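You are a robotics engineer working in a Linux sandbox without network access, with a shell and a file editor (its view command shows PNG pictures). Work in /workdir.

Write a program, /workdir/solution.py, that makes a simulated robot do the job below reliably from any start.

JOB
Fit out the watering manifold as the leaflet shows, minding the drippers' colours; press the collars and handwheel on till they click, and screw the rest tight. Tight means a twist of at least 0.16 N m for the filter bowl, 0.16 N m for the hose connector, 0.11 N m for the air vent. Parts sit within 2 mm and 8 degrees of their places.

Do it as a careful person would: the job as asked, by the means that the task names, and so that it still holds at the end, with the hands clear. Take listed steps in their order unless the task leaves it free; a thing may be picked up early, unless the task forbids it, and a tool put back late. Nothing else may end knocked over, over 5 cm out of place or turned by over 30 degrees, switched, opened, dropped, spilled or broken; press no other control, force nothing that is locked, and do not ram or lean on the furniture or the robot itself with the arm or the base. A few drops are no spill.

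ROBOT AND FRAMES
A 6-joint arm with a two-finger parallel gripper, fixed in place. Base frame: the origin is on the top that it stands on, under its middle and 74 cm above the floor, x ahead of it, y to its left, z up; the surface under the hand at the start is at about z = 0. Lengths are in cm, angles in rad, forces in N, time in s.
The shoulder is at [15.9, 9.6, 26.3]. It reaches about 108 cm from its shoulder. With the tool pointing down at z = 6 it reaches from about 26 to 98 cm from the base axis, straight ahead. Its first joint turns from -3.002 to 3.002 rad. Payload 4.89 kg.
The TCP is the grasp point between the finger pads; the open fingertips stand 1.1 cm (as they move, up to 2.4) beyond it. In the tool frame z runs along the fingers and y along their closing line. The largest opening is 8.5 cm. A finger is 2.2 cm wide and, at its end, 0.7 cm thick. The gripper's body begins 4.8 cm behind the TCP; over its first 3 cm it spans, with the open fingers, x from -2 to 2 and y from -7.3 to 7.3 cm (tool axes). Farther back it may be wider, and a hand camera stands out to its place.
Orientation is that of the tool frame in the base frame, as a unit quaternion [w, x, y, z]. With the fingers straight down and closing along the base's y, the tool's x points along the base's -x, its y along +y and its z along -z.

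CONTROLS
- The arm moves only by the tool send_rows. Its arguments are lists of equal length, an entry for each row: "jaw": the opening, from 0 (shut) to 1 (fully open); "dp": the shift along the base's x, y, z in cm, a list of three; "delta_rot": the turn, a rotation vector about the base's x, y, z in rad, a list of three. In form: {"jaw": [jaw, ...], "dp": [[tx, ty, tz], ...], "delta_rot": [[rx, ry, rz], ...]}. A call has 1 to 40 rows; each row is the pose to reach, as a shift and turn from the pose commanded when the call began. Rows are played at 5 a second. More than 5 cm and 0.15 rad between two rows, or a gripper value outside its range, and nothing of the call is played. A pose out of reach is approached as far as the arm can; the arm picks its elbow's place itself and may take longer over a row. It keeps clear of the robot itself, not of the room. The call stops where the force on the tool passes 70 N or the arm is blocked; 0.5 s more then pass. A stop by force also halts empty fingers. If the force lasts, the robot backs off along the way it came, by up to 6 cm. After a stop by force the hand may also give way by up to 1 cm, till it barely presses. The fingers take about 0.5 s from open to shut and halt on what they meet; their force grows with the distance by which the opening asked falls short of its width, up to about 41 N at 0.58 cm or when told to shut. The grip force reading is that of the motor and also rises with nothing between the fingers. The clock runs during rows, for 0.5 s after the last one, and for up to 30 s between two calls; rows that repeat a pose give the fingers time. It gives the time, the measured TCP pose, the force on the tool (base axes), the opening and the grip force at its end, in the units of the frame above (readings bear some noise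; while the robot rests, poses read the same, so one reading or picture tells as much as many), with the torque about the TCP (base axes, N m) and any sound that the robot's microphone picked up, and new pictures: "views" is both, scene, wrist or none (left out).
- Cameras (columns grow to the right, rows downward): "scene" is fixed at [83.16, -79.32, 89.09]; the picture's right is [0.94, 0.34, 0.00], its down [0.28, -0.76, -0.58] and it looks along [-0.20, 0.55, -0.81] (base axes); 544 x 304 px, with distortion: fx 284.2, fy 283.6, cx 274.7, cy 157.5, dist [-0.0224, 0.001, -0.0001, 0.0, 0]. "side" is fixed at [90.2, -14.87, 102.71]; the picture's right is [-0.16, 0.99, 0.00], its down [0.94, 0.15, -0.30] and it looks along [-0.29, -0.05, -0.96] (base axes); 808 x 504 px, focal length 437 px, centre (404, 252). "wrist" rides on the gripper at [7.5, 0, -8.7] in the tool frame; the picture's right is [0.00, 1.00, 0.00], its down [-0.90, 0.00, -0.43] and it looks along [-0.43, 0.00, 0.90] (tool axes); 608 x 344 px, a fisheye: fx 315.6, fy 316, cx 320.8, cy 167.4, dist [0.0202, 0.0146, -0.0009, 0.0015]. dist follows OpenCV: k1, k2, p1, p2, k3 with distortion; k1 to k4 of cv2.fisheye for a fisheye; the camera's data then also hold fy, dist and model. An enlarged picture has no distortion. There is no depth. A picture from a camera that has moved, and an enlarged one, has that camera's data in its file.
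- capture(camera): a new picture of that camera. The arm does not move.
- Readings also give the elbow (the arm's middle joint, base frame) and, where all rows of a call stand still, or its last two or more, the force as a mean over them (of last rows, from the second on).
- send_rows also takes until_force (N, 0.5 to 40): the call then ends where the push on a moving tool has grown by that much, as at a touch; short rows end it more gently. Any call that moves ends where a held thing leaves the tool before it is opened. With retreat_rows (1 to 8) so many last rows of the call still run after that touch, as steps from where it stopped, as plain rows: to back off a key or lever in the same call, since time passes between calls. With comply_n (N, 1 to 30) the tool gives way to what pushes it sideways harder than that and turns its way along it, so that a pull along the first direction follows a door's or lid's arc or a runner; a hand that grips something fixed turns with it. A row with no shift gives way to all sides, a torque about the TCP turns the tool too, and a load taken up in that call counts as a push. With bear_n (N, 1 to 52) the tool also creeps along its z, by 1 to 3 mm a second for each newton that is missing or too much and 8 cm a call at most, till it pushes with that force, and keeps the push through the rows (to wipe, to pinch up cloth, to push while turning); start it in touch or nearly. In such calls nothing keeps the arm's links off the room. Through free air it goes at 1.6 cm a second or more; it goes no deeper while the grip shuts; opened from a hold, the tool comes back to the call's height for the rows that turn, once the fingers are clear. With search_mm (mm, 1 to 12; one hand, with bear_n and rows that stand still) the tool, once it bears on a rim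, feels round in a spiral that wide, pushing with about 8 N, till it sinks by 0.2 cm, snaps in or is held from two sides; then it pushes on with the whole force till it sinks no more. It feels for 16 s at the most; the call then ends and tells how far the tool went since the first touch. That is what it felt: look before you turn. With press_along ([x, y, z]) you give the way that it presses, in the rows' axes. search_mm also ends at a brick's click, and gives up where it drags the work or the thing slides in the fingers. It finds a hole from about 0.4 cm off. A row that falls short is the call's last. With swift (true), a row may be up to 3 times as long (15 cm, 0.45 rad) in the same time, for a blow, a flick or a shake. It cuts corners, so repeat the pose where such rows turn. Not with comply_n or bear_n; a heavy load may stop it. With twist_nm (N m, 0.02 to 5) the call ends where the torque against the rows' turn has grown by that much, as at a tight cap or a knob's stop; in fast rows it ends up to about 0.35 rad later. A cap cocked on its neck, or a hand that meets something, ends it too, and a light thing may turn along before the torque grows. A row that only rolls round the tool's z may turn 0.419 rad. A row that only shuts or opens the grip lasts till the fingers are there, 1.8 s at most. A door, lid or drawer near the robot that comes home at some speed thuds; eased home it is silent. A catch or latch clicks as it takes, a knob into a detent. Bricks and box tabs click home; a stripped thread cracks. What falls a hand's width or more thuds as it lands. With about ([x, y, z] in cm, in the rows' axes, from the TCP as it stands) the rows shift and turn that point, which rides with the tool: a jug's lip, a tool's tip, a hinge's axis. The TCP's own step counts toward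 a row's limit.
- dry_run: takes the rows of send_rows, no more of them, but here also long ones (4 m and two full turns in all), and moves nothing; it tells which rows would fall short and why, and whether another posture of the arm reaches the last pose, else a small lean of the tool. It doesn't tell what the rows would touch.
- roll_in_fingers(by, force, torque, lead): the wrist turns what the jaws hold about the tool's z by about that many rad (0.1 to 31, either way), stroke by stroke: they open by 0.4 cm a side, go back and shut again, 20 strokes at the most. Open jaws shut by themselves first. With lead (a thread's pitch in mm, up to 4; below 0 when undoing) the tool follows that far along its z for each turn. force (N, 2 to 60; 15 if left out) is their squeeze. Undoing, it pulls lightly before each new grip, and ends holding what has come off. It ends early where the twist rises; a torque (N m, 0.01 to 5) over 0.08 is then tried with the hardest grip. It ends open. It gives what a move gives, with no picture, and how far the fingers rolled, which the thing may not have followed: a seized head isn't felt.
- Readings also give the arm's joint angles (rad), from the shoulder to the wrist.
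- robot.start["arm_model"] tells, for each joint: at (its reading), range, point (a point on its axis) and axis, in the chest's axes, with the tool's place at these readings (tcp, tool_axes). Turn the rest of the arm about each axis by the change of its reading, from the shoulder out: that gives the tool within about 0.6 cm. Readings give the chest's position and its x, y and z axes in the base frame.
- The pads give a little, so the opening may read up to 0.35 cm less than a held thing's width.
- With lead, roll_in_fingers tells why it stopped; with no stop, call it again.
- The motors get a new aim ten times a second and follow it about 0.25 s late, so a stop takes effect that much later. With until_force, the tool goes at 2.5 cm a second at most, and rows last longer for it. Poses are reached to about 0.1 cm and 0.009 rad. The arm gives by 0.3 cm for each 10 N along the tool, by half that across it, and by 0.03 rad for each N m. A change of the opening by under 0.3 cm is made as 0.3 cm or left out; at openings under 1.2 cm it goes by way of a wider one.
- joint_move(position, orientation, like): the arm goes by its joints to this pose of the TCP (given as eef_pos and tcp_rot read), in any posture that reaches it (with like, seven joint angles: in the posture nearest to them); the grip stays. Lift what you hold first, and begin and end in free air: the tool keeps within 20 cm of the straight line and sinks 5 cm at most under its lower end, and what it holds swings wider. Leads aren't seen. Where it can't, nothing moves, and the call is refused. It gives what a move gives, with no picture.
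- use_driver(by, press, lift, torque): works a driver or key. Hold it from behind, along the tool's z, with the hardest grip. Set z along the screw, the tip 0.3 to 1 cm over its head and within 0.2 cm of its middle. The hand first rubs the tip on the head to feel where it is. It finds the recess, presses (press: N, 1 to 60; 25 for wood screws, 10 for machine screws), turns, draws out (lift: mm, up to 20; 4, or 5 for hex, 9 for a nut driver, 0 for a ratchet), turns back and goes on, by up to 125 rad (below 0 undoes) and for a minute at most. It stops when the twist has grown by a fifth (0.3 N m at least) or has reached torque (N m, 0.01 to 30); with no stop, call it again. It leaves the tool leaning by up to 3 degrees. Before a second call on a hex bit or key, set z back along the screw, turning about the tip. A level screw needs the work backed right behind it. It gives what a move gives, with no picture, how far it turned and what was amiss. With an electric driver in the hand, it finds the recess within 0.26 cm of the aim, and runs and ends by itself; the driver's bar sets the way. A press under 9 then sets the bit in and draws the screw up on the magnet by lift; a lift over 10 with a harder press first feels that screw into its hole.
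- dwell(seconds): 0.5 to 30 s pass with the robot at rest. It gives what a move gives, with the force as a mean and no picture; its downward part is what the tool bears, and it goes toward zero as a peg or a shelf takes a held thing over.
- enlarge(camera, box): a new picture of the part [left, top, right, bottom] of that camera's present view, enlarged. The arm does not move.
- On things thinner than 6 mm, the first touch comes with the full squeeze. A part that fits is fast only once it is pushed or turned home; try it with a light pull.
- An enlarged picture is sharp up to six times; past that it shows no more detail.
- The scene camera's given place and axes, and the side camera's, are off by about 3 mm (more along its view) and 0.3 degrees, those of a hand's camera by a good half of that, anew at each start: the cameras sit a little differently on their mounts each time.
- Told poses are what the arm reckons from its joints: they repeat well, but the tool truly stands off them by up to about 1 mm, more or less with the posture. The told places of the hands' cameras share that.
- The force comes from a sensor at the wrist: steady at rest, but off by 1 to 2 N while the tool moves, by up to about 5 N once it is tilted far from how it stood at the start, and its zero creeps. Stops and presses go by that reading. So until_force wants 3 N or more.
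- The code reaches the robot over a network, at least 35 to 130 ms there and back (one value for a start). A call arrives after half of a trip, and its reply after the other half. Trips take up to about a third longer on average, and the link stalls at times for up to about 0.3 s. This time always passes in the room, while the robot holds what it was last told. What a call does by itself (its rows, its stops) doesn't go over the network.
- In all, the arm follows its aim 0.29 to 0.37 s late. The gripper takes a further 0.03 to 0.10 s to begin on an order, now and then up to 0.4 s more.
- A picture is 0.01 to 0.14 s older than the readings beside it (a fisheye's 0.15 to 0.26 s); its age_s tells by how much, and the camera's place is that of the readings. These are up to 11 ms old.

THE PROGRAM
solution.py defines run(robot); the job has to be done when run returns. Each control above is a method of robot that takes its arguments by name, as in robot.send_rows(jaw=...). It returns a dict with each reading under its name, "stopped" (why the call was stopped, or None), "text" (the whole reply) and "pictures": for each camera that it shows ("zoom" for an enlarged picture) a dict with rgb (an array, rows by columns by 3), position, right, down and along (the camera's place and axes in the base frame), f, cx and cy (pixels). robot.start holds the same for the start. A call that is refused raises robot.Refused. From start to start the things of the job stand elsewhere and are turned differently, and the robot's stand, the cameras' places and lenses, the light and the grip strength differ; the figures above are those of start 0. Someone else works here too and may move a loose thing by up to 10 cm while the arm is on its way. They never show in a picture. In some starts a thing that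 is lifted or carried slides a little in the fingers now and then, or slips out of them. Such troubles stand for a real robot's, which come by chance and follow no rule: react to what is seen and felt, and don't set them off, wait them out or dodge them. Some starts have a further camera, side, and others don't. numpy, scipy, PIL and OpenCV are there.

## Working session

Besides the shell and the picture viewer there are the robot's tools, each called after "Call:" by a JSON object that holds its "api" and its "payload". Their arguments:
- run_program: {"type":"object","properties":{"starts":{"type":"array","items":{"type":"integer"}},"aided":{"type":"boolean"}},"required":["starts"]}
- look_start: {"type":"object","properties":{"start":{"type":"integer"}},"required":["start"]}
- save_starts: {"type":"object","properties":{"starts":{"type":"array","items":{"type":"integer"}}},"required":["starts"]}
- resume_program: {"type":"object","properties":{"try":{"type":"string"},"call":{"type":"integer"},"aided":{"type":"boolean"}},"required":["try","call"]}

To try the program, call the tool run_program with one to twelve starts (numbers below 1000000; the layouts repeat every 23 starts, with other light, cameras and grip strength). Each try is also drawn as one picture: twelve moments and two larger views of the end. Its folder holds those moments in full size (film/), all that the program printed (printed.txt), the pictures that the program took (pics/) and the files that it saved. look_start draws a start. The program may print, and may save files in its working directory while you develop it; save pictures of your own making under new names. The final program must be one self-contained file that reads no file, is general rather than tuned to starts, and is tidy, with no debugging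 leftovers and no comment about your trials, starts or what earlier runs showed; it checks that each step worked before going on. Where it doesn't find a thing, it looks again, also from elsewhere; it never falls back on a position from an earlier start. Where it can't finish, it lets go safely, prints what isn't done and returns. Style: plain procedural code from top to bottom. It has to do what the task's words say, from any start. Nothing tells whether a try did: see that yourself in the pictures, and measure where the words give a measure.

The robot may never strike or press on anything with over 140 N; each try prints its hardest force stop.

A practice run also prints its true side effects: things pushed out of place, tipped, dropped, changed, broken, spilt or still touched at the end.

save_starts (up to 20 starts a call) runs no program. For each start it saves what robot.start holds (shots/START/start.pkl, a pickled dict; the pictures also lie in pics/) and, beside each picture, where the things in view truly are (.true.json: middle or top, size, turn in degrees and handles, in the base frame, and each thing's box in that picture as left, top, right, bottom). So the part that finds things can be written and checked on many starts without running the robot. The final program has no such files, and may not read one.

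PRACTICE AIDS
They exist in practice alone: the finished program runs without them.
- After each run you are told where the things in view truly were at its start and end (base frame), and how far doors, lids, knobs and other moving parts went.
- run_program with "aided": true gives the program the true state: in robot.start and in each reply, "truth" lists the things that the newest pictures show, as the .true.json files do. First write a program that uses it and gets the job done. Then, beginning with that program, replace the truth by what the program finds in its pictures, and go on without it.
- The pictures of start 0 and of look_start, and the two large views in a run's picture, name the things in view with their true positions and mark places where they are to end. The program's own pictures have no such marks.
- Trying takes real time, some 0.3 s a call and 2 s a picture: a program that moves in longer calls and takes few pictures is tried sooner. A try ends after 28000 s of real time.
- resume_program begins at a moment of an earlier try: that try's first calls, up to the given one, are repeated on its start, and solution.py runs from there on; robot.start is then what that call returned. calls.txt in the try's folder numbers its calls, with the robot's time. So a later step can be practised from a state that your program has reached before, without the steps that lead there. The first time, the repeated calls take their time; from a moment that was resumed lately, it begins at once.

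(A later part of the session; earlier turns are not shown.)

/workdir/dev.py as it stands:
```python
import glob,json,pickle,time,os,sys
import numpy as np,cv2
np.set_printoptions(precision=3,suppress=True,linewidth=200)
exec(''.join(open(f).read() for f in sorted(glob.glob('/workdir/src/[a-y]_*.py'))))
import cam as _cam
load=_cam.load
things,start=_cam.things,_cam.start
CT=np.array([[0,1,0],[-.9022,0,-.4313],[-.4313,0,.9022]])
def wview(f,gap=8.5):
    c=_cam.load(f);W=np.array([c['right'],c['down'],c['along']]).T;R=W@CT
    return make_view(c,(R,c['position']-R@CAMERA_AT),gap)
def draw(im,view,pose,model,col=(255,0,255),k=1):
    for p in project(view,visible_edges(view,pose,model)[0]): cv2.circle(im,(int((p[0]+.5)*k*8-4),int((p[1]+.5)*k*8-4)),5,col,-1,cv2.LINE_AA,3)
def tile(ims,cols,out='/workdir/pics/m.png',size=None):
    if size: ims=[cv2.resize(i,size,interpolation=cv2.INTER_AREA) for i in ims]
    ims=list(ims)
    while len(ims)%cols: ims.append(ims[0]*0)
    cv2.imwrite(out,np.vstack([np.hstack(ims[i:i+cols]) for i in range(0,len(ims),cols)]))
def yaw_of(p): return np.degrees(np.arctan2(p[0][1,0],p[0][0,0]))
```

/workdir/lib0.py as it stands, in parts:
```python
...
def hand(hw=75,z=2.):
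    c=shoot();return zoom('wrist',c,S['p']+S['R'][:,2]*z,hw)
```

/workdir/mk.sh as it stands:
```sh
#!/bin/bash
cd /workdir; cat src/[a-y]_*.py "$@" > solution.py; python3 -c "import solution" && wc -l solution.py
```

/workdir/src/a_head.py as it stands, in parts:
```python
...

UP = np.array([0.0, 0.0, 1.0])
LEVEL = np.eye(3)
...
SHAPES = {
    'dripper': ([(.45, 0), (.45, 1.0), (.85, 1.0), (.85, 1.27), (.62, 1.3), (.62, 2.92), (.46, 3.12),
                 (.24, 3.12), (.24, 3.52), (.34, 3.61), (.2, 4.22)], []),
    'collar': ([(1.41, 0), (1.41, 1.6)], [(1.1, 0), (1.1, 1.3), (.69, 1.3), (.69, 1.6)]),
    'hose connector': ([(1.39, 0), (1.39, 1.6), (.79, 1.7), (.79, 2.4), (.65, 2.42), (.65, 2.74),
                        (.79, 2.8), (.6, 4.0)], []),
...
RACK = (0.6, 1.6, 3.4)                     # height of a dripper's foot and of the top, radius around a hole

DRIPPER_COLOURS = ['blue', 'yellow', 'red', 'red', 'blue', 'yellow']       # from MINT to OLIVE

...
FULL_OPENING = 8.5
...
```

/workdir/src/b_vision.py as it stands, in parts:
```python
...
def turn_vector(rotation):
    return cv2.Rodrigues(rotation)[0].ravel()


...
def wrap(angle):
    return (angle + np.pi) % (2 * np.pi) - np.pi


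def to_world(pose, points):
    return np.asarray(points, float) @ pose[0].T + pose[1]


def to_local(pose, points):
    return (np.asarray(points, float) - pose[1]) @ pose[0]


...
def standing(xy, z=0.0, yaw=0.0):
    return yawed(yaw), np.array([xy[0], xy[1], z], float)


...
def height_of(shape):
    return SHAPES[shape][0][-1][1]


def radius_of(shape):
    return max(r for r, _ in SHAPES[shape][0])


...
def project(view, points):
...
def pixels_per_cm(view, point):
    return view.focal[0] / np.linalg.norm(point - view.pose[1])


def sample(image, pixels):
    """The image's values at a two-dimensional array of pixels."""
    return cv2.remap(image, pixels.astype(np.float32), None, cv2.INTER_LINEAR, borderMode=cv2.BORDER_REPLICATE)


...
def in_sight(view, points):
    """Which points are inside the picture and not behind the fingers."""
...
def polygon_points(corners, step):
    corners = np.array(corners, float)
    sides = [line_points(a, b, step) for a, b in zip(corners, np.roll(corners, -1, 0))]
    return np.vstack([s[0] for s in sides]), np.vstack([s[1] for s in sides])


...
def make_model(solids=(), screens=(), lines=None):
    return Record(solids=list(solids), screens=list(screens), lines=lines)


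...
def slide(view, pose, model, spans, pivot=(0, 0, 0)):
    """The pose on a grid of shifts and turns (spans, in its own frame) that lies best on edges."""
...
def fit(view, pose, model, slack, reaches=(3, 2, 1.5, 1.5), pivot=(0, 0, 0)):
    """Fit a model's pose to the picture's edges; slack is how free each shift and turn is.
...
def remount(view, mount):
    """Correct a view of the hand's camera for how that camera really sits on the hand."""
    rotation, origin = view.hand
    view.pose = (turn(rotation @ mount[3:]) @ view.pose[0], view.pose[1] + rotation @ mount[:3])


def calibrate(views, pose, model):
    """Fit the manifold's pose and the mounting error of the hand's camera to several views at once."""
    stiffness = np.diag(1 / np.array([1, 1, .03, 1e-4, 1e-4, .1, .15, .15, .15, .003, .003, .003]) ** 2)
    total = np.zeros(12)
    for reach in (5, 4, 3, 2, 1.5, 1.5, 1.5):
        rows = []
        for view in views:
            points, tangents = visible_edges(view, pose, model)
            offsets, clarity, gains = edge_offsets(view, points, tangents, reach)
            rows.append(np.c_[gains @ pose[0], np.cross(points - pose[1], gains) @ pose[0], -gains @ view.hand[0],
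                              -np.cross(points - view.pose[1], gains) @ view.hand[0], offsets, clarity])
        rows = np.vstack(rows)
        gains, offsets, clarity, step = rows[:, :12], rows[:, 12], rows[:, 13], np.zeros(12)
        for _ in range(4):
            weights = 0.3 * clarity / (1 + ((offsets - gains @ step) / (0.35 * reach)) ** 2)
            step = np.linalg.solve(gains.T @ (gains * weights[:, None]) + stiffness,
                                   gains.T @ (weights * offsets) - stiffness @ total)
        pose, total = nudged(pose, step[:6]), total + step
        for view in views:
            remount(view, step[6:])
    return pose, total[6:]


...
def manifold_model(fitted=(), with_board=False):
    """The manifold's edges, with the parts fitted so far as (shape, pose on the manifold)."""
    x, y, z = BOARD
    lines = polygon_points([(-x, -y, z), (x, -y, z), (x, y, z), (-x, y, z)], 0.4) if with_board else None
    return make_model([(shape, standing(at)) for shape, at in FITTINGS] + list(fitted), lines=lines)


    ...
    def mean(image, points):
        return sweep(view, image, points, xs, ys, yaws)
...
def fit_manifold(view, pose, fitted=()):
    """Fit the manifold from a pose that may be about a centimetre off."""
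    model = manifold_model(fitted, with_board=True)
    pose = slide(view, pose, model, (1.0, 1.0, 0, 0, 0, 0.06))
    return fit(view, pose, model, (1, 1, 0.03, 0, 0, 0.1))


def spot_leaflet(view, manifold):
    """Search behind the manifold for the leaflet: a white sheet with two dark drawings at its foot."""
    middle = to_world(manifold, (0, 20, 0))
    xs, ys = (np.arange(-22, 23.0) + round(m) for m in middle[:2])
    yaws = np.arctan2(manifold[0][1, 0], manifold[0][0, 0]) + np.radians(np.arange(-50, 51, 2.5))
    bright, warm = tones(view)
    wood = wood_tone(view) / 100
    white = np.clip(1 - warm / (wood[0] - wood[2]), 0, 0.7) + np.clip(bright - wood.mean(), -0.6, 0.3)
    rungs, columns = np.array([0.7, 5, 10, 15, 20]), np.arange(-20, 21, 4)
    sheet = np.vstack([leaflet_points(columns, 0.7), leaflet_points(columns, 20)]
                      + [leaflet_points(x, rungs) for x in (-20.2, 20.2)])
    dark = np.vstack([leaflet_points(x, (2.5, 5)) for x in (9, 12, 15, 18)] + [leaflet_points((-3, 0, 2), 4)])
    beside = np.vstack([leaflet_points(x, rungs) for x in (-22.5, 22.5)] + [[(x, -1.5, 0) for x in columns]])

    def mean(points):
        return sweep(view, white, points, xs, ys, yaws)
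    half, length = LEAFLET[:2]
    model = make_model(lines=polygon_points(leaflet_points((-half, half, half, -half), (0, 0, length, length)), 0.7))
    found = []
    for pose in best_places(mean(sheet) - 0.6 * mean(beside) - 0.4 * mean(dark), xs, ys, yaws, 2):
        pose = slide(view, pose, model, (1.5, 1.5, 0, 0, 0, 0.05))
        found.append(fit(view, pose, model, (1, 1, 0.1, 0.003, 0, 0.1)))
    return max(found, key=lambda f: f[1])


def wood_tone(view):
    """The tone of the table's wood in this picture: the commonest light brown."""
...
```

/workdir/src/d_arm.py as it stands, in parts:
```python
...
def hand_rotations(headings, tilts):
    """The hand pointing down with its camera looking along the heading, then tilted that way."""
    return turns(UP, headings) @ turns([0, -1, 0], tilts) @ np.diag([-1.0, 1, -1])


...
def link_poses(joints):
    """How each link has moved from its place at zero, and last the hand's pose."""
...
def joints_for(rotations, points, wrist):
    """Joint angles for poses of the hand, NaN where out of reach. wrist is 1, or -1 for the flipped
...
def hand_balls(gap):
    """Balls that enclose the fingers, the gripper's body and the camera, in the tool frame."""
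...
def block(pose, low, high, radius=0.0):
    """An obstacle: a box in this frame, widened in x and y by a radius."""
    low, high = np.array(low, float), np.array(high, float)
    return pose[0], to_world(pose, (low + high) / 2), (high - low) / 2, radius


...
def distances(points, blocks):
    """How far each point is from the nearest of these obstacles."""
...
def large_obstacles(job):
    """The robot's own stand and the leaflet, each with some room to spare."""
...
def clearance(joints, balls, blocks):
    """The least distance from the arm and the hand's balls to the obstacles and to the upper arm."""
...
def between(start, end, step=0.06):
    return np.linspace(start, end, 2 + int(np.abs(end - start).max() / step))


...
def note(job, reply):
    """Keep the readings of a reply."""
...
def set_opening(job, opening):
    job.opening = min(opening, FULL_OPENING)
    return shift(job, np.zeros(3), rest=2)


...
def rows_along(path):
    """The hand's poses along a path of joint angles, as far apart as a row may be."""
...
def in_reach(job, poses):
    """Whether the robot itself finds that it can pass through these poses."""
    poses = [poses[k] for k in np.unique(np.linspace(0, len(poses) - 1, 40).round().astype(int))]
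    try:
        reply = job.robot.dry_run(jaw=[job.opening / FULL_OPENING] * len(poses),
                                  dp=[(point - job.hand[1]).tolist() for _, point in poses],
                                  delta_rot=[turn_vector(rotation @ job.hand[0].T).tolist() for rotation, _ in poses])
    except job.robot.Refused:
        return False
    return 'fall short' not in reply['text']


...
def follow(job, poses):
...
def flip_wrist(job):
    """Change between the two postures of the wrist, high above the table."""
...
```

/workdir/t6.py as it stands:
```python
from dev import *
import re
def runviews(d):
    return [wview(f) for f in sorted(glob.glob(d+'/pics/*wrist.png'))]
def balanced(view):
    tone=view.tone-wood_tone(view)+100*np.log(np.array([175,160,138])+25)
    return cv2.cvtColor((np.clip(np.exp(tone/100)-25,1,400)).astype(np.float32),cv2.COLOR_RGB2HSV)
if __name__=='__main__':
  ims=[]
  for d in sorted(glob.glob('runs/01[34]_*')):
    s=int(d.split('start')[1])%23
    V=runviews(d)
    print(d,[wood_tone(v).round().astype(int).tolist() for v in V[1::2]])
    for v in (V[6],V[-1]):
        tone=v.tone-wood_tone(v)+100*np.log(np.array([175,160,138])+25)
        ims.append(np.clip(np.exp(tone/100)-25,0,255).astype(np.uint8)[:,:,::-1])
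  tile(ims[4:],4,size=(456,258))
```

```bash
cd /workdir && python3 - <<'E'
s=open('src/a_head.py').read()
s=s.replace('''DRIPPER_COLOURS =''','''# For each kind of part: its shape, how many there are, and its colour against the table's wood
# (hue in degrees, how far the hue may be off, strength, least and greatest brightness).
KINDS = {
    'blue dripper': ('dripper', 2, (231, 30, 45, -150, 20)),
    'yellow dripper': ('dripper', 2, (84, 22, 45, -90, 40)),
    'red dripper': ('dripper', 2, (3, 15, 50, -150, 20)),
    'collar': ('collar', 6, (240, 180, 0, -400, -28)),
    'hose connector': ('hose connector', 1, (75, 30, 25, -120, 60)),
    'air vent': ('air vent', 1, (238, 45, 7, -12, 90)),
    'handwheel': ('handwheel', 1, (153, 35, 22, -120, 60)),
    'filter seal': ('filter seal', 1, (26, 17, 26, -110, 40)),
    'filter screen': ('filter screen', 1, (238, 45, 6, -70, 90)),
    'filter bowl': ('filter bowl', 1, (226, 35, 13, -40, 90)),
}
DRIPPER_COLOURS =''')
open('src/a_head.py','w').write(s)
s=open('src/b_vision.py').read()
s=s.replace("return fit(view, pose, model, (1, 1, 0.03, 0, 0, 0.1))","return fit(view, pose, model, (1, 1, 0, 0, 0, 0.1))")
s=s.replace("[1, 1, .03, 1e-4, 1e-4, .1, .15, .15, .15, .003, .003, .003]","[1, 1, 1e-4, 1e-4, 1e-4, .1, .15, .15, .25, .003, .003, .003]")
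s=s.replace("(1, 1, 0.1, 0.003, 0, 0.1)","(1, 1, 0.02, 0.003, 0, 0.1)")
open('src/b_vision.py','w').write(s)
E
cat > src/c_parts.py <<'E'


# ---------------------------------------------------------------------------------------------
# Finding the parts

def ramp(values, zero, one):
    return np.clip((values - zero) / (one - zero), 0, 1)


def likeness(view, kind, wood):
    """How much each pixel has the colour of this kind of part, from 0 to 1."""
    hue, spread, strength, darkest, brightest = KINDS[kind][2]
    tone = view.tone - wood.astype(np.float32)
    red, yellow, bright = tone[..., 0] - tone[..., 1], tone[..., 1] - tone[..., 2], tone.mean(2)
    lit = ramp(bright, darkest - 12, darkest + 4) * ramp(bright, brightest + 14, brightest - 8)
    if strength == 0:
        return lit * ramp(red + yellow, 8, 0) * ramp(np.hypot(red, yellow), 34, 24)
    off = np.abs(wrap(np.arctan2(yellow, red) - np.radians(hue))) / np.radians(spread)
    chroma = np.hypot(red, yellow) / strength
    return (lit * ramp(off, 1.1, 0.6) * ramp(chroma, 0.35, 0.9) * ramp(chroma, 5, 3.5)).astype(np.float32)


def skin(shape):
    """Points spread over the outside of a solid."""
    profile = np.array(SHAPES[shape][0], float)
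    heights = np.linspace(RACK[1] - RACK[0] + 0.1 if shape == 'dripper' else 0.02, height_of(shape) - 0.02, 9)
    radii = np.interp(heights, profile[:, 1] + 1e-6 * np.arange(len(profile)), profile[:, 0])
    a = np.linspace(0, 2 * np.pi, 16, endpoint=False)
    return np.stack([np.outer(radii, np.cos(a)), np.outer(radii, np.sin(a)), np.outer(heights, a ** 0)], -1).reshape(-1, 3)


def coverage(view, image, shape, pose):
    """How well the image's bright patch matches the silhouette of a solid, from -1 to 1."""
    points = skin(shape)
    seen = in_sight(view, to_world(pose, points))
    if seen.mean() < 0.6:
        return 0.0
    inner = points * [0.86, 0.86, 0.9] + 0.05 * height_of(shape) * UP
    inside = sample(image, project(view, to_world(pose, inner[seen]))[None]).mean()
    hull = cv2.convexHull(project(view, to_world(pose, points)).astype(np.float32))[:, 0]
    rim, along = polygon_points(hull, 1.5)
    rim = rim + along[:, ::-1] * [1, -1] * (1.5 + 0.3 * pixels_per_cm(view, pose[1]))
    return float(inside - sample(image, rim[None]).mean())


def hollowness(view, shape, pose):
    """How much darker the middle of a solid's top is than its rim, from 0 to 1."""
    a = np.linspace(0, 2 * np.pi, 12, endpoint=False)
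    ring = np.c_[np.cos(a), np.sin(a), 0 * a]
    middle, rim = (sample(view.tone, project(view, to_world(pose, r * ring + height_of(shape) * UP))[None]).mean()
                   for r in (0.3, 0.95))
    return ramp(rim - middle, 10, 35)


def patches(view, image, middle, span, z, radius):
    """The places at height z, within a square, where the image has a bright patch of that radius."""
    steps = np.arange(-span, span, 0.25)
    plane = np.stack(np.meshgrid(steps + middle[0], steps + middle[1], [z]), -1)[:, :, 0]
    flat = sample(image, project(view, plane))
    blobs = cv2.GaussianBlur(flat, (0, 0), 2.8 * radius) - cv2.GaussianBlur(flat, (0, 0), 7 * radius)
    peaks = (blobs == cv2.dilate(blobs, np.ones((9, 9)))) & (blobs > 0.1)
    places = plane[peaks][np.argsort(-blobs[peaks])]
    return places[in_sight(view, places)]


def spot(view, kind, middle, span, hidden, wood):
    """The parts of one kind that a view shows within a square of the table."""
    shape = KINDS[kind][0]
    image, height = likeness(view, kind, wood), height_of(shape)
    floor = RACK[0] if shape == 'dripper' else 0
    places = patches(view, image, middle, span, floor + 0.6 * height, radius_of(shape))
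    places = places[distances(np.linspace(places, np.tile(view.pose[1], (len(places), 1)), 60), hidden).min(0) > 0]
    found, model = [], make_model([(shape, standing((0, 0)))])
    for place in places[:20]:
        pose = standing(place, floor)
        if coverage(view, image, shape, pose) < 0.15:
            continue
        pose = slide(view, pose, model, (0.5, 0.5, 0, 0, 0, 0))
        pose, crispness = fit(view, pose, model, (0.3, 0.3, 0, 0, 0, 0), (2, 1.5))
        merit = coverage(view, image, shape, pose) + crispness
        if kind in ('air vent', 'filter screen'):
            merit -= 0.4 * abs(hollowness(view, shape, pose) - (kind == 'filter screen'))
        found.append(Record(kind=kind, shape=shape, pose=pose, merit=merit, cover=coverage(view, image, shape, pose), crisp=crispness))
    return found
E
cat > t8.py <<'E'
from t6 import *
from collections import defaultdict
NAME={'locking collar':'collar'}
good=defaultdict(list);bad=defaultdict(list)
for d in sorted(glob.glob('runs/01[34]_*')):
    s=int(d.split('start')[1])%23
    V=runviews(d)[1:];T=things(s)
    m=[t for t in T if 'manif' in t['name']][0]
    pose=fit_manifold(V[0],standing(m['centre'],0,np.radians(m['yaw'])))[0]
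    job=Record(manifold=pose,leaflet=spot_leaflet(V[0],pose)[0],rack=[],loose=[],fitted=[])
    pose,mount=calibrate(V[1:5],pose,manifold_model());print(d,pose[1],mount)
    remount(V[0],mount)
    for v in V[5:]: remount(v,mount)
    hidden=large_obstacles(job)+[block(pose,(-13.5,-7.4,0),(13.5,7.4,5))]
    for iv,v in enumerate(V):
        if iv in(1,2,3,4): continue
        w=wood_tone(v);t0=time.time()
        for k in KINDS:
            for p in spot(v,k,pose[1],55,hidden,w):
                e=[np.hypot(*(p.pose[1][:2]-t['centre'][:2])) for t in T if NAME.get(t['name'],t['name'])==k]
                l=to_local(pose,p.pose[1])
                rec=(round(p.merit,2),round(p.cover,2),round(p.crisp,2),d[-3:],iv,l[:2].round().astype(int).tolist())
                if e and min(e)<1: good[k].append(rec+(round(min(e),2),))
                else: bad[k].append(rec)
    print(time.time()-t0)
for k in KINDS:
    print(k,'good n',len(good[k]))
    if good[k]: print('  merit',np.percentile([g[0] for g in good[k]],[0,10,50,90]),'cover',np.percentile([g[1] for g in good[k]],[0,10,50,90]),'crisp',np.percentile([g[2] for g in good[k]],[0,10,50,90]),'err',np.percentile([g[-1] for g in good[k]],[50,90,100]))
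    b=sorted(bad[k])[::-1]
    print('  bad',[float(x[0]) for x in b[:50]])
    if good[k]: print('  ',[tuple(map(str,x)) for x in b[:3]])
E
python3 t8.py
```

```text
runs/013_start100 [33.944  8.648 -0.   ] [ 0.055 -0.105 -0.155  0.     0.002  0.001]
0.8762609958648682
runs/013_start101 [ 69.176 -27.318   0.   ] [-0.059  0.028  0.069 -0.001  0.     0.002]
0.7874863147735596
runs/014_start104 [35.402  9.217  0.   ] [ 0.301 -0.043 -0.414 -0.     0.001  0.001]
0.6524431705474854
runs/014_start105 [ 66.459 -30.566  -0.   ] [ 0.14  -0.071 -0.159  0.    -0.002 -0.001]
0.6131992340087891
runs/014_start107 [32.254 -2.103 -0.   ] [-0.147 -0.027  0.027  0.    -0.002 -0.   ]
0.6569304466247559
runs/014_start109 [ 69.079 -27.795  -0.   ] [ 0.138 -0.083 -0.305 -0.001  0.001  0.001]
0.3939974308013916
runs/014_start111 [32.73  10.976 -0.   ] [ 0.055 -0.026  0.076 -0.001 -0.001  0.001]
0.4887368679046631
runs/014_start113 [32.631 12.333 -0.   ] [ 0.1   -0.196 -0.498  0.002 -0.001  0.   ]
0.48190832138061523
runs/014_start116 [31.906  1.12   0.   ] [ 0.005  0.089 -0.084 -0.001  0.001  0.   ]
0.5281403064727783
runs/014_start120 [69.926 25.425 -0.   ] [ 0.055 -0.032 -0.215  0.    -0.001 -0.001]
0.5134866237640381
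blue dripper good n 51
  merit [1.11 1.26 1.44 1.53] cover [0.74 0.84 0.92 0.97] crisp [0.32 0.37 0.5  0.58] err [0.12 0.26 0.49]
  bad [0.73, 0.64, 0.6, 0.58, 0.56, 0.55, 0.53, 0.48, 0.45, 0.39, 0.39, 0.38, 0.38, 0.37, 0.36, 0.36, 0.36, 0.35, 0.35, 0.33, 0.33, 0.32, 0.32, 0.32, 0.31, 0.31, 0.31, 0.3, 0.28, 0.27, 0.27, 0.27, 0.27, 0.25, 0.22, 0.22]
   [('0.73', '0.46', '0.27', '100', '0', '[-29, -17]'), ('0.64', '0.39', '0.25', '107', '0', '[-43, -17]'), ('0.6', '0.37', '0.23', '116', '0', '[-54, 0]')]
yellow dripper good n 52
  merit [1.09  1.222 1.415 1.55 ] cover [0.71  0.796 0.93  0.98 ] crisp [0.28  0.363 0.51  0.61 ] err [0.165 0.434 0.86 ]
  bad [1.07, 0.95, 0.92, 0.9, 0.85, 0.84, 0.81, 0.8, 0.77, 0.76, 0.74, 0.73, 0.73, 0.72, 0.72, 0.72, 0.71, 0.71, 0.71, 0.71, 0.69, 0.69, 0.66, 0.64, 0.61, 0.6, 0.56, 0.56, 0.54, 0.49, 0.49, 0.43, 0.4, 0.4]
   [('1.07', '0.66', '0.4', '113', '5', '[17, -19]'), ('0.95', '0.62', '0.33', '116', '6', '[3, 17]'), ('0.92', '0.6', '0.32', '105', '5', '[23, 2]')]
red dripper good n 52
  merit [1.13  1.291 1.41  1.478] cover [0.74  0.891 0.96  0.99 ] crisp [0.31  0.391 0.455 0.509] err [0.2   0.457 0.65 ]
  bad [0.73, 0.43, 0.43, 0.38, 0.3, 0.24, 0.19, 0.16, 0.13]
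   [('0.73', '0.5', '0.23', '116', '0', '[71, 20]'), ('0.43', '0.29', '0.14', '116', '5', '[67, 18]'), ('0.43', '0.18', '0.25', '107', '5', '[10, -15]')]
collar good n 142
  merit [0.84  1.243 1.48  1.629] cover [0.   0.71 0.88 0.97] crisp [0.37  0.481 0.62  0.71 ] err [0.14 0.25 0.49]
  bad [0.96, 0.83, 0.81, 0.8, 0.8, 0.8, 0.8, 0.79, 0.79, 0.78, 0.78, 0.78, 0.77, 0.77, 0.76, 0.76, 0.75, 0.74, 0.74, 0.74, 0.74, 0.74, 0.74, 0.73, 0.73, 0.73, 0.73, 0.73, 0.73, 0.72, 0.71, 0.71, 0.7, 0.7, 0.7, 0.7, 0.7, 0.69, 0.69, 0.69, 0.69, 0.69, 0.68, 0.68, 0.68, 0.68, 0.68, 0.68, 0.68, 0.67]
   [('0.96', '0.6', '0.36', '107', '7', '[-28, -44]'), ('0.83', '0.34', '0.48', '104', '6', '[38, 40]'), ('0.81', '0.37', '0.44', '101', '0', '[-56, 29]')]
hose connector good n 0
  bad [1.75, 1.74, 1.72, 1.7, 1.69, 1.66, 1.66, 1.63, 1.62, 1.62, 1.6, 1.58, 1.56, 1.56, 1.56, 1.55, 1.54, 1.53, 1.42, 1.38, 1.36, 1.33, 1.27, 1.19, 1.13, 1.1, 1.09, 1.08, 1.06, 1.05, 1.05, 1.04, 1.04, 1.04, 1.03, 1.02, 1.01, 1.01, 1.0, 1.0, 0.99, 0.99, 0.99, 0.98, 0.98, 0.98, 0.98, 0.97, 0.97, 0.96]
air vent good n 0
  bad [1.590000033378601, 1.5399999618530273, 1.5299999713897705, 1.5199999809265137, 1.5, 1.5, 1.4900000095367432, 1.4900000095367432, 1.4800000190734863, 1.4700000286102295, 1.4700000286102295, 1.4600000381469727, 1.4500000476837158, 1.440000057220459, 1.440000057220459, 1.4299999475479126, 1.4199999570846558, 1.4199999570846558, 1.3899999856948853, 1.3899999856948853, 1.3899999856948853, 1.3799999952316284, 1.3600000143051147, 1.3600000143051147, 1.340000033378601, 1.309999942779541, 1.2899999618530273, 1.1299999952316284, 1.059999942779541, 1.0299999713897705, 1.0199999809265137, 0.9900000095367432, 0.9800000190734863, 0.949999988079071, 0.949999988079071, 0.8600000143051147, 0.8399999737739563, 0.8399999737739563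, 0.8299999833106995, 0.8299999833106995, 0.8299999833106995, 0.8299999833106995, 0.8100000023841858, 0.7799999713897705, 0.7699999809265137, 0.7699999809265137, 0.7699999809265137, 0.7599999904632568, 0.7300000190734863, 0.7200000286102295]
handwheel good n 0
  bad [1.74, 1.73, 1.68, 1.68, 1.66, 1.66, 1.66, 1.65, 1.65, 1.64, 1.64, 1.63, 1.63, 1.62, 1.62, 1.62, 1.61, 1.6, 1.6, 1.59, 1.58, 1.58, 1.57, 1.56, 1.56, 1.52, 1.47, 1.45, 1.35, 0.97, 0.93, 0.93, 0.93, 0.92, 0.92, 0.89, 0.88, 0.88, 0.87, 0.86, 0.86, 0.86, 0.85, 0.83, 0.82, 0.8, 0.74, 0.74, 0.74, 0.68]
filter seal good n 31
  merit [0.77 1.52 1.74 1.8 ] cover [0.   0.94 1.   1.  ] crisp [0.52 0.59 0.76 0.8 ] err [0.16 0.32 0.51]
  bad [0.88, 0.86, 0.84, 0.81, 0.78, 0.77, 0.77, 0.76, 0.75, 0.73, 0.73, 0.72, 0.69, 0.69, 0.68, 0.67, 0.66, 0.65, 0.65, 0.64, 0.63, 0.63, 0.62, 0.6, 0.6, 0.59, 0.59, 0.59, 0.58, 0.58, 0.57, 0.57, 0.57, 0.56, 0.54, 0.54, 0.53, 0.53, 0.52, 0.52, 0.52, 0.51, 0.5, 0.49, 0.49, 0.48, 0.48, 0.48, 0.47, 0.47]
   [('0.88', '0.6', '0.27', '100', '0', '[-41, -8]'), ('0.86', '0.56', '0.29', '120', '0', '[-38, 21]'), ('0.84', '0.51', '0.33', '100', '7', '[-40, -9]')]
filter screen good n 24
  merit [0.55  0.829 1.35  1.5  ] cover [0.55  0.656 0.87  0.927] crisp [0.25  0.343 0.475 0.601] err [0.16  0.717 0.97 ]
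  bad [1.3799999952316284, 1.3700000047683716, 1.350000023841858, 1.3200000524520874, 1.159999966621399, 1.149999976158142, 1.1299999952316284, 1.0499999523162842, 1.0499999523162842, 1.0399999618530273, 1.0399999618530273, 1.0299999713897705, 1.0299999713897705, 1.0, 0.9900000095367432, 0.9599999785423279, 0.949999988079071, 0.9300000071525574, 0.9300000071525574, 0.8999999761581421, 0.8999999761581421, 0.8899999856948853, 0.8600000143051147, 0.8500000238418579, 0.8399999737739563, 0.8199999928474426, 0.8199999928474426, 0.800000011920929, 0.800000011920929, 0.7900000214576721, 0.7900000214576721, 0.7900000214576721, 0.7799999713897705, 0.7799999713897705, 0.7699999809265137, 0.75, 0.75, 0.7400000095367432, 0.7400000095367432, 0.7400000095367432, 0.7400000095367432, 0.7300000190734863, 0.7300000190734863, 0.7200000286102295, 0.7200000286102295, 0.699999988079071, 0.699999988079071, 0.699999988079071, 0.6899999976158142, 0.6899999976158142]
   [('1.38', '0.85', '0.52', '101', '7', '[-38, -8]'), ('1.37', '0.98', '0.39', '109', '7', '[-18, -14]'), ('1.35', '0.86', '0.49', '101', '8', '[-38, 5]')]
filter bowl good n 18
  merit [1.4   1.431 1.52  1.616] cover [0.88  0.907 0.93  0.976] crisp [0.43  0.475 0.595 0.689] err [0.175 0.417 0.84 ]
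  bad [1.45, 1.41, 1.4, 1.39, 1.38, 1.36, 1.35, 1.2, 1.18, 1.17, 1.1, 1.05, 0.95, 0.95, 0.92, 0.9, 0.88, 0.88, 0.79, 0.68, 0.61, 0.61, 0.61, 0.6, 0.58, 0.57, 0.57, 0.57, 0.56, 0.56, 0.55, 0.55, 0.54, 0.54, 0.54, 0.54, 0.53, 0.53, 0.52, 0.52, 0.52, 0.51, 0.51, 0.5, 0.5, 0.5, 0.5, 0.49, 0.49, 0.49]
   [('1.45', '0.97', '0.48', '116', '5', '[12, 33]'), ('1.41', '0.97', '0.44', '101', '6', '[33, 9]'), ('1.4', '0.96', '0.44', '101', '5', '[33, 9]')]
```

```bash
cd /workdir && sed -i "s/(238, 45, 6, -70, 90)/(238, 45, 6, -36, 90)/" src/a_head.py && cat > t9.py <<'E'
from t6 import *
NAME={'locking collar':'collar'}
for d in sorted(glob.glob('runs/01[34]_*')):
    s=int(d.split('start')[1])%23
    V=runviews(d)[1:];T=things(s)
    m=[t for t in T if 'manif' in t['name']][0]
    pose=fit_manifold(V[0],standing(m['centre'],0,np.radians(m['yaw'])))[0]
    job=Record(manifold=pose,leaflet=spot_leaflet(V[0],pose)[0],rack=[],loose=[],fitted=[])
    pose,mount=calibrate(V[1:5],pose,manifold_model())
    remount(V[0],mount)
    for v in V[5:]: remount(v,mount)
    hidden=large_obstacles(job)+[block(pose,(-13.5,-7.4,0),(13.5,7.4,5))]
    P=[]
    for iv,v in enumerate(V):
        w=wood_tone(v)
        for k in KINDS: P+=[p for p in spot(v,k,pose[1],55,hidden,w) if p.merit>.6]
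    P.sort(key=lambda p:-p.merit);K=[]
    for p in P:
        p.rival=0
        near=[q for q in K if np.linalg.norm(q.pose[1]-p.pose[1])<2.5]
        if not near: K.append(p)
        elif near[0].kind!=p.kind and p.merit>near[0].rival: near[0].rival=p.merit;near[0].rk=p.kind
    print(d)
    for k in KINDS:
        L=[p for p in K if p.kind==k];n=KINDS[k][1]
        def f(p):
            e=[np.hypot(*(p.pose[1][:2]-t['centre'][:2])) for t in T if NAME.get(t['name'],t['name'])==k]
            return f"{p.merit:.2f}"+(f"(e{min(e):.1f})" if e and min(e)>.5 else '')+(f"[{p.rk[-6:]} {p.rival:.2f}]" if p.rival>p.merit-.35 else '')
        print('  ',k[-7:],' '.join(f(p) for p in L[:n]),'|',' '.join(f"{p.merit:.2f}@{to_local(pose,p.pose[1])[:2].round().astype(int)}" for p in L[n:n+1] if p.merit>.85),end=';')
    print()
E
python3 t9.py
```

```text
runs/013_start100
   dripper 1.52 1.45 | ;   dripper 1.58 1.47 | ;   dripper 1.50 1.46 | ;   collar 1.71 1.68 1.60 1.56 1.55 1.39 | ;   nnector 1.72 | ;   ir vent 1.56 | ;   ndwheel 1.69 | 0.93@[-59  -2];   er seal 1.80 | ;    screen 1.27 | ;   er bowl 1.41 | 0.90@[-33 -15];
runs/013_start101
   dripper 1.53 1.44 | ;   dripper 1.58 1.48 | ;   dripper 1.52 1.44 | ;   collar 1.69 1.62 1.61 1.58 1.51 1.50 | ;   nnector 1.63 | ;   ir vent 1.59 | ;   ndwheel 1.65 | 0.92@[-52  25];   er seal 1.78 | ;    screen 1.42 | ;   er bowl 1.54 | ;
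runs/014_start104
   dripper 1.50 1.47 | ;   dripper 1.59 1.47 | ;   dripper 1.30 1.26 | ;   collar 1.54 1.46 1.41 1.13 0.83(e74.9) 0.76(e81.0) | ;   nnector 1.69 | ;   ir vent 1.58 | 1.02@[ 58 -11];   ndwheel 1.62 | ;   er seal 1.76 | ;    screen 1.48 | ;   er bowl 1.60 | 0.88@[-40  -8];
runs/014_start105
   dripper 1.30 1.20 | ;   dripper 1.38 1.25 | ;   dripper 1.41 1.37 | ;   collar 1.60 1.57 1.53 1.49 1.46 1.41 | ;   nnector 1.56 | 0.97@[-58  19];   ir vent 1.39 | 0.98@[ 56 -18];   ndwheel 1.60 | ;   er seal 1.71 | ;    screen 1.26[r vent 0.99] | ;   er bowl 1.52 | ;
runs/014_start107
   dripper 1.45 1.39 | ;   dripper 1.55 1.40[nector 1.05] | ;   dripper 1.41 1.40 | ;   collar 1.58 1.53 1.51 1.50 1.42 1.41 | 0.96@[-28 -44];   nnector 1.62 | ;   ir vent 1.44 | 0.86@[22 39];   ndwheel 1.58 | ;   er seal 1.78 | ;    screen 1.32 | ;   er bowl 1.50 | 0.92@[-28 -10];
runs/014_start109
   dripper 1.49 1.45 | ;   dripper 1.58 1.50 | ;   dripper 1.50 1.42 | ;   collar 1.69 1.66 1.55 1.45 1.33 0.74(e68.3) | ;   nnector 1.70 | 0.87@[-55 -25];   ir vent 1.50 | 1.06@[26 17];   ndwheel 1.68 | 0.93@[-56 -16];   er seal 1.77 | ;    screen 1.31 | ;   er bowl 1.39(e1.9) | 0.93@[22 21];
runs/014_start111
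   dripper 1.61 1.49 | ;   dripper 1.56 1.50 | ;   dripper 1.46 1.45 | ;   collar 1.69 1.58 1.56 1.53 1.39 1.35 | ;   nnector 1.75 | ;   ir vent 1.44 | 1.03@[58  6];   ndwheel 1.62 | 0.93@[-62  -1];   er seal 1.76 | ;    screen 1.45 | ;   er bowl 1.59 | ;
runs/014_start113
   dripper 1.60 1.59 | ;   dripper 1.45 1.34 | ;   dripper 1.49 1.48 | ;   collar 1.73 1.64 1.57 1.55 1.51 1.48 | ;   nnector 1.66 | ;   ir vent 1.39 | ;   ndwheel 1.66 | 0.97@[-56  20];   er seal 1.76 | ;    screen 1.47 | ;   er bowl 1.66 | 0.88@[-38  -1];
runs/014_start116
   dripper 1.55 1.54 | ;   dripper 1.55 1.53 | ;   dripper 1.49 1.46 | ;   collar 1.80 1.78 1.65 1.63 1.61 1.51 | ;   nnector 1.78 | ;   ir vent 1.59 | 0.95@[52 14];   ndwheel 1.75 | ;   er seal 1.83 | ;    screen 1.61 | ;   er bowl 1.63 | 0.95@[-32   0];
runs/014_start120
   dripper 1.50 1.39 | ;   dripper 1.58 1.52 | ;   dripper 1.46 1.45 | ;   collar 1.64 1.63 1.62 1.61 1.57 1.55 | ;   nnector 1.74 | ;   ir vent 1.50 | ;   ndwheel 1.66 | ;   er seal 1.80 | ;    screen 1.51 | ;   er bowl 1.61 | ;
```

```bash
cd /workdir && cut -c1-200 runs/014_start104/calls.txt | tail -16; ls runs/014_start104
```

```text
16 17.4 s dry_run
17 20.1 s send_rows
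18 20.2 s capture
19 20.3 s dry_run
20 22.3 s send_rows
21 22.3 s capture
22 22.5 s dry_run
23 22.6 s dry_run
24 22.7 s dry_run
25 22.9 s dry_run
26 23.0 s dry_run
27 23.1 s dry_run
28 23.2 s dry_run
29 23.4 s dry_run
30 23.5 s dry_run
31 23.6 s dry_run
calls.txt
film
film.png
pics
printed.txt
solution.py
```

```bash
cd /workdir && python3 - <<'E'
s=open('src/d_arm.py').read()
s=s.replace("""    except job.robot.Refused:
        return False
""","""    except job.robot.Refused as refusal:
        print('dry refused', refusal)  #dbg
        return False
    if 'fall short' in reply['text']: print('dry', job.joints, poses[-1][1], len(poses), reply['text'][-330:])  #dbg
""")
open('src/d_arm.py','w').write(s)
s=open('src/a_head.py').read()
s=s.replace("UP = np.array","np.set_printoptions(precision=3, suppress=True, linewidth=200)  #dbg\nUP = np.array")
open('src/a_head.py','w').write(s)
E
./mk.sh
```

```text
1041 solution.py
```

Call:
{"api": "run_program", "payload": {"starts": [104]}}

```text
start 104: the program crashed; ended at 24 s after 31 calls; force stops 0; side effects: none; picture: runs/015_start104/film.png
truly, at the start (base frame, cm): watering manifold middle [35.4, 9.2, 3.4], turned -46.0 degrees; blue dripper middle [22.2, 27.3, 2.7], turned -41.0 degrees; yellow dripper middle [19.0, 30.1, 2.7], turned -41.0 degrees; red dripper middle [15.8, 32.9, 2.7], turned -41.0 degrees; red dripper middle [18.7, 36.2, 2.7], turned -41.0 degrees; blue dripper middle [25.0, 30.6, 2.7], turned -41.0 degrees; yellow dripper middle [21.9, 33.4, 2.7], turned -41.0 degrees; filter seal middle [36.8, -11.5, 0.4], turned -69.0 degrees; filter screen middle [59.3, -3.8, 2.5], turned -73.0 degrees; locking collar middle [-1.2, 33.5, 0.8], turned -34.0 degrees; locking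 collar middle [2.0, 26.2, 0.8], turned -80.0 degrees; locking collar middle [8.3, 19.6, 0.8], turned -20.0 degrees; locking collar middle [5.5, 36.2, 0.8], turned -24.0 degrees; locking collar middle [16.8, 23.0, 0.8], turned -48.0 degrees; locking collar middle [10.9, 15.4, 0.8], turned -48.0 degrees; filter bowl middle [63.0, 3.9, 3.9], turned -60.0 degrees
truly, at the end (base frame, cm): watering manifold middle [35.4, 9.2, 3.4], turned -46.0 degrees; blue dripper middle [22.2, 27.3, 2.7], turned -41.0 degrees; yellow dripper middle [19.0, 30.1, 2.7], turned -41.0 degrees; red dripper middle [15.8, 32.9, 2.7], turned -41.0 degrees; red dripper middle [18.7, 36.2, 2.7], turned -41.0 degrees; blue dripper middle [25.0, 30.6, 2.7], turned -41.0 degrees; yellow dripper middle [21.9, 33.4, 2.7], turned -41.0 degrees; filter seal middle [36.8, -11.5, 0.4], turned -69.0 degrees; filter screen middle [59.3, -3.8, 2.5], turned -73.0 degrees; locking collar middle [-1.2, 33.5, 0.8], turned -34.0 degrees; locking collar middle [2.0, 26.2, 0.8], turned -80.0 degrees; locking collar middle [8.3, 19.6, 0.8], turned -20.0 degrees; locking collar middle [5.5, 36.2, 0.8], turned -24.0 degrees; locking collar middle [16.8, 23.0, 0.8], turned -48.0 degrees; locking collar middle [10.9, 15.4, 0.8], turned -48.0 degrees; filter bowl middle [63.0, 3.9, 3.9], turned -60.0 degrees
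176  1.738  1.918  1.576 -2.248] [17.876 21.838 30.747] 17 would fall short: row 17 (row 17: the arm would meet the robot's body; short by 1.3 cm and 0.017 rad; no clear posture reaches the last pose from here; it does with the tool turned by [0.192, -0.192, 0.0] rad about the base axes)
dry [-0.424  0.176  1.738  1.918  1.576 -2.248] [ 6.502 28.204 30.747] 22 would fall short: row 17, 18, 19, 20, 21, 22 (row 17: the arm would meet the robot's body; short by 1.8 cm and 0.052 rad; no clear posture reaches the last pose from here; it does with the tool turned by [-0.506, 0.14, 0.0] rad about the base axes)
dry [-0.424  0.176  1.738  1.918  1.576 -2.248] [ 7.154 29.84  30.747] 22 would fall short: row 17, 18, 19, 20, 21, 22 (row 17: the arm would meet the robot's body; short by 0.9 cm and 0.035 rad; no clear posture reaches the last pose from here; it does with the tool turned by [-0.454, 0.262, 0.0] rad about the base axes)
dry [-0.424  0.176  1.738  1.918  1.576 -2.248] [ 8.208 31.252 30.747] 23 would fall short: row 18, 19, 20, 21, 22, 23 (row 18: the arm would meet the robot's body; short by 0.9 cm and 0.035 rad; no clear posture reaches the last pose from here; it does with the tool turned by [-0.367, 0.367, 0.0] rad about the base axes)
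dry [-0.424  0.176  1.738  1.918  1.576 -2.248] [ 9.591 32.343 30.747] 24 would fall short: row 20, 21, 22, 23, 24 (row 20: the arm would meet the robot's body; short by 2.9 cm and 0.122 rad; no clear posture reaches the last pose from here; it does with the tool turned by [-0.227, -0.14, 0.0] rad about the base axes)
Traceback (most recent call last):
  File "solution.py", line 1041, in run
    survey(job)
    ~~~~~~^^^^^
  File "solution.py", line 1032, in survey
    look_at(job, to_world(job.manifold, (x, y, 0)), 42)
    ~~~~~~~^^^^^^^^^^^^^^^^^^^^^^^^^^^^^^^^^^^^^^^^^^^^
  File "solution.py", line 986, in look_at
    go_best(job, rotations, (eyes - rotations @ CAMERA_AT)[:, None], costs, carried_balls(job), obstacles(job), 2, wrists)
    ~~~~~~~^^^^^^^^^^^^^^^^^^^^^^^^^^^^^^^^^^^^^^^^^^^^^^^^^^^^^^^^^^^^^^^^^^^^^^^^^^^^^^^^^^^^^^^^^^^^^^^^^^^^^^^^^^^^^^^
  File "solution.py", line 954, in go_best
    raise Setback('there is no free way for the hand')
<run_path>.Setback: there is no free way for the hand
```

```bash
cd /workdir && cat > exp/body.py <<'E'
def run(robot):
    import re,pickle
    job = Record(robot=robot, opening=FULL_OPENING, mount=np.zeros(6), manifold=None, leaflet=None, rack=[], loose=[], fitted=[], lost=[], held=None)
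    note(job, robot.start)
    rng=np.random.default_rng(1);out=[]
    follow(job,rows_along(between(job.joints,joints_for(hand_rotations(1.6,0),np.array([44,13,36.]),1))))
    for wrist in (1,-1):
        if wrist<0: flip_wrist(job)
        for opening in (8.5,3.0):
            set_opening(job,opening)
            n=0
            while n<130:
                a=rng.uniform(-1.2,2.2);r=rng.uniform(10,30);z=rng.uniform(2.5,36) if rng.random()<.6 else rng.uniform(2.5,8)
                p=np.array([6+r*np.cos(a),r*np.sin(a),z]);R=hand_rotations(rng.uniform(-3.14,3.14),rng.uniform(-.8,.6)*(rng.random()<.7))
                q=joints_for(R,p,wrist)
                if not np.isfinite(q).all() or abs(q[5]-job.joints[5])>2.2 or abs(q[0]-job.joints[0])>1.8: continue
                s=1-(1-np.linspace(0,1,41)[1:,None])**1.7
                Q=job.joints+s*(q-job.joints);Rs,ps=link_poses(Q)[-1]
                V=np.array([turn_vector(x@job.hand[0].T) for x in Rs])
                if np.linalg.norm(V,axis=1).max()>2.9: continue
                n+=1
                t=robot.dry_run(jaw=[opening/8.5]*40,dp=(ps-job.hand[1]).tolist(),delta_rot=V.tolist())['text']
                out.append((wrist,opening,Q,t))
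    pickle.dump(out,open('body.pkl','wb'))
E
./mk.sh exp/body.py
```

```text
1065 solution.py
```

Call:
{"api": "run_program", "payload": {"starts": [4]}}

```text
start 4: the program ran to its end; ended at 71 s after 531 calls; force stops 0; side effects: none; picture: runs/016_start4/film.png
truly, at the start (base frame, cm): watering manifold middle [70.7, -32.3, 3.4], turned -39.0 degrees; blue dripper middle [51.9, -0.4, 2.7], turned -32.0 degrees; yellow dripper middle [48.3, 1.9, 2.7], turned -32.0 degrees; red dripper middle [44.8, 4.1, 2.7], turned -32.0 degrees; red dripper middle [47.1, 7.8, 2.7], turned -32.0 degrees; blue dripper middle [54.2, 3.3, 2.7], turned -32.0 degrees; yellow dripper middle [50.7, 5.6, 2.7], turned -32.0 degrees; filter seal middle [80.5, -50.9, 0.4], turned -64.0 degrees; filter screen middle [93.3, -34.7, 2.5], turned -41.0 degrees; locking collar middle [36.4, -14.5, 0.8], turned -53.0 degrees; locking collar middle [42.2, -21.7, 0.8], turned -38.0 degrees; locking collar middle [47.2, -25.9, 0.8], turned -65.0 degrees; locking collar middle [39.4, -6.1, 0.8], turned -80.0 degrees; locking collar middle [51.1, -12.0, 0.8], turned -56.0 degrees; locking collar middle [46.0, -15.4, 0.8], turned -11.0 degrees; filter bowl middle [98.0, -40.8, 3.9], turned -79.0 degrees
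truly, at the end (base frame, cm): watering manifold middle [70.7, -32.3, 3.4], turned -39.0 degrees; blue dripper middle [51.9, -0.4, 2.7], turned -32.0 degrees; yellow dripper middle [48.3, 1.9, 2.7], turned -32.0 degrees; red dripper middle [44.8, 4.1, 2.7], turned -32.0 degrees; red dripper middle [47.1, 7.8, 2.7], turned -32.0 degrees; blue dripper middle [54.2, 3.3, 2.7], turned -32.0 degrees; yellow dripper middle [50.7, 5.6, 2.7], turned -32.0 degrees; filter seal middle [80.5, -50.9, 0.4], turned -64.0 degrees; filter screen middle [93.3, -34.7, 2.5], turned -41.0 degrees; locking collar middle [36.4, -14.5, 0.8], turned -53.0 degrees; locking collar middle [42.2, -21.7, 0.8], turned -38.0 degrees; locking collar middle [47.2, -25.9, 0.8], turned -65.0 degrees; locking collar middle [39.4, -6.1, 0.8], turned -80.0 degrees; locking collar middle [51.1, -12.0, 0.8], turned -56.0 degrees; locking collar middle [46.0, -15.4, 0.8], turned -11.0 degrees; filter bowl middle [98.0, -40.8, 3.9], turned -79.0 degrees
```

```bash
cd /workdir && cat > t10.py <<'E'
from dev import *
import re,collections
D=pickle.load(open(glob.glob('runs/016_start4/**/body.pkl',recursive=True)[0],'rb'))
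job=Record(manifold=None,leaflet=None,rack=[],loose=[],fitted=[])
B=large_obstacles(job)
why=collections.Counter();rows=[];ok=[]
for w,g,Q,t in D:
    m=re.search(r'\(row (\d+): ([^;]*);',t)
    c=clearance(Q,hand_balls(g),B)
    if not m: why['ok']+=1;ok.append(c.min());continue
    k=int(m[1])-1;why[m[2]]+=1
    rows.append((c[k],c[max(k-1,0)],c[:k].min() if k else 9,w,g,k,Q[k],link_poses(Q[k])[-1][1],m[2]))
print(why);print('ok',np.percentile(ok,[0,5,25,50]))
rows.sort(key=lambda r:-r[0])
print(np.percentile([r[0] for r in rows],[0,10,50,90,100]),np.percentile([r[2] for r in rows],[0,10,50,90,100]))
for r in rows[:30]: print('%.1f %.1f %.1f'%r[:3],*r[3:8])
E
python3 t10.py
```

```text
Counter({'ok': 356, "the arm would meet the robot's body": 164})
ok [-2.396 -0.423  1.64   3.331]
[-2.097 -1.387  0.541 10.495 15.391] [-1.727 -1.081  1.018 10.882 15.493]
15.4 15.5 15.5 1 8.5 32 [ 1.241 -0.282  2.123  1.533  2.092 -1.03 ] [14.139 27.995 33.611]
15.2 15.3 15.3 1 3.0 22 [ 0.805 -0.31   2.175  1.572  1.999 -1.084] [22.819 22.334 31.435]
14.5 14.8 14.8 1 3.0 10 [ 0.708 -0.333  2.158  1.741  1.634 -1.205] [22.57  29.806 31.701]
13.7 14.1 14.1 1 8.5 10 [ 0.723 -0.339  2.282  1.829  1.798 -1.389] [22.974 25.577 27.589]
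13.0 13.4 13.4 1 3.0 10 [ 0.661 -0.379  2.138  1.665  1.594 -1.041] [22.177 28.84  33.446]
12.9 13.3 13.3 1 3.0 11 [ 0.693 -0.357  2.329  2.074  1.595 -0.771] [23.711 31.367 27.777]
12.9 13.3 13.3 1 8.5 10 [ 0.68  -0.372  2.238  1.889  1.548 -1.244] [22.6   31.341 30.516]
12.8 13.1 13.1 1 3.0 16 [ 0.633 -0.372  2.254  1.81   1.848 -1.429] [26.326 23.296 29.956]
12.5 12.9 12.9 1 8.5 13 [ 0.634 -0.382  2.243  1.933  1.798 -1.757] [28.186 26.184 31.703]
12.5 12.8 12.8 1 3.0 24 [ 1.31  -0.26   2.327  1.752  1.616 -0.415] [ 0.709 27.888 22.641]
12.4 12.7 12.7 1 8.5 16 [ 0.628 -0.395  2.173  1.64   1.722 -1.131] [23.443 24.721 32.397]
12.0 12.3 12.3 1 3.0 20 [ 0.635 -0.375  2.385  2.009  1.57  -0.299] [22.104 28.536 24.977]
11.9 12.3 12.3 1 3.0 13 [ 0.649 -0.385  2.345  1.739  1.701 -1.036] [19.524 23.158 25.199]
11.8 12.3 12.3 1 3.0 11 [ 0.621 -0.415  2.128  1.712  1.57  -1.17 ] [23.928 29.328 35.414]
11.4 11.9 11.9 1 3.0 11 [ 0.596 -0.416  2.264  1.846  1.57  -0.647] [23.709 28.224 30.26 ]
11.3 11.8 11.8 1 3.0 11 [ 0.608 -0.428  2.167  1.739  1.57  -1.527] [23.763 28.72  34.173]
10.7 11.0 11.0 1 8.5 19 [ 0.587 -0.447  2.145  1.258  1.535 -0.449] [14.152 22.543 33.515]
10.0 10.6 10.6 1 8.5 12 [ 0.566 -0.461  2.25   1.543  1.565 -0.817] [18.297 23.851 29.971]
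9.8 10.3 10.3 1 3.0 13 [ 0.578 -0.453  2.368  1.745  1.46  -0.485] [17.389 26.631 25.904]
9.5 10.1 10.1 1 8.5 20 [ 0.96  -0.29   2.492  2.202  1.57  -0.319] [11.936 31.846 19.688]
9.5 9.7 9.7 -1 3.0 21 [ 0.936 -0.301  2.157 -1.014 -1.632  0.156] [ 9.377 24.668 29.919]
9.4 10.1 10.1 1 8.5 10 [ 0.601 -0.483  2.171  1.683  1.584 -1.508] [22.592 27.235 35.135]
9.2 9.9 9.9 1 3.0 10 [ 0.553 -0.492  2.191  1.803  1.49  -1.199] [24.518 29.481 35.799]
9.0 9.7 9.7 1 3.0 11 [ 0.557 -0.499  2.153  1.494  1.694 -1.166] [21.512 21.942 35.027]
8.9 9.1 9.1 1 3.0 24 [ 0.56  -0.486  2.362  1.863  1.606 -1.292] [22.407 25.095 27.791]
8.7 9.2 9.2 1 3.0 26 [ 0.632 -0.38   2.522  2.118  1.903 -1.515] [24.272 20.196 21.48 ]
8.5 9.2 9.2 1 3.0 12 [ 0.54  -0.515  2.17   1.627  1.51  -1.797] [21.901 26.869 35.549]
8.4 9.3 9.3 1 8.5 10 [ 0.594 -0.509  2.235  1.699  1.77  -1.54 ] [23.872 22.466 33.397]
8.4 9.3 9.3 1 3.0 9 [ 0.567 -0.517  2.182  1.724  1.572 -0.971] [23.64  27.077 35.974]
7.7 8.1 8.1 1 8.5 18 [ 0.546 -0.522  2.401  1.879  1.57  -2.398] [21.388 25.039 27.039]
```

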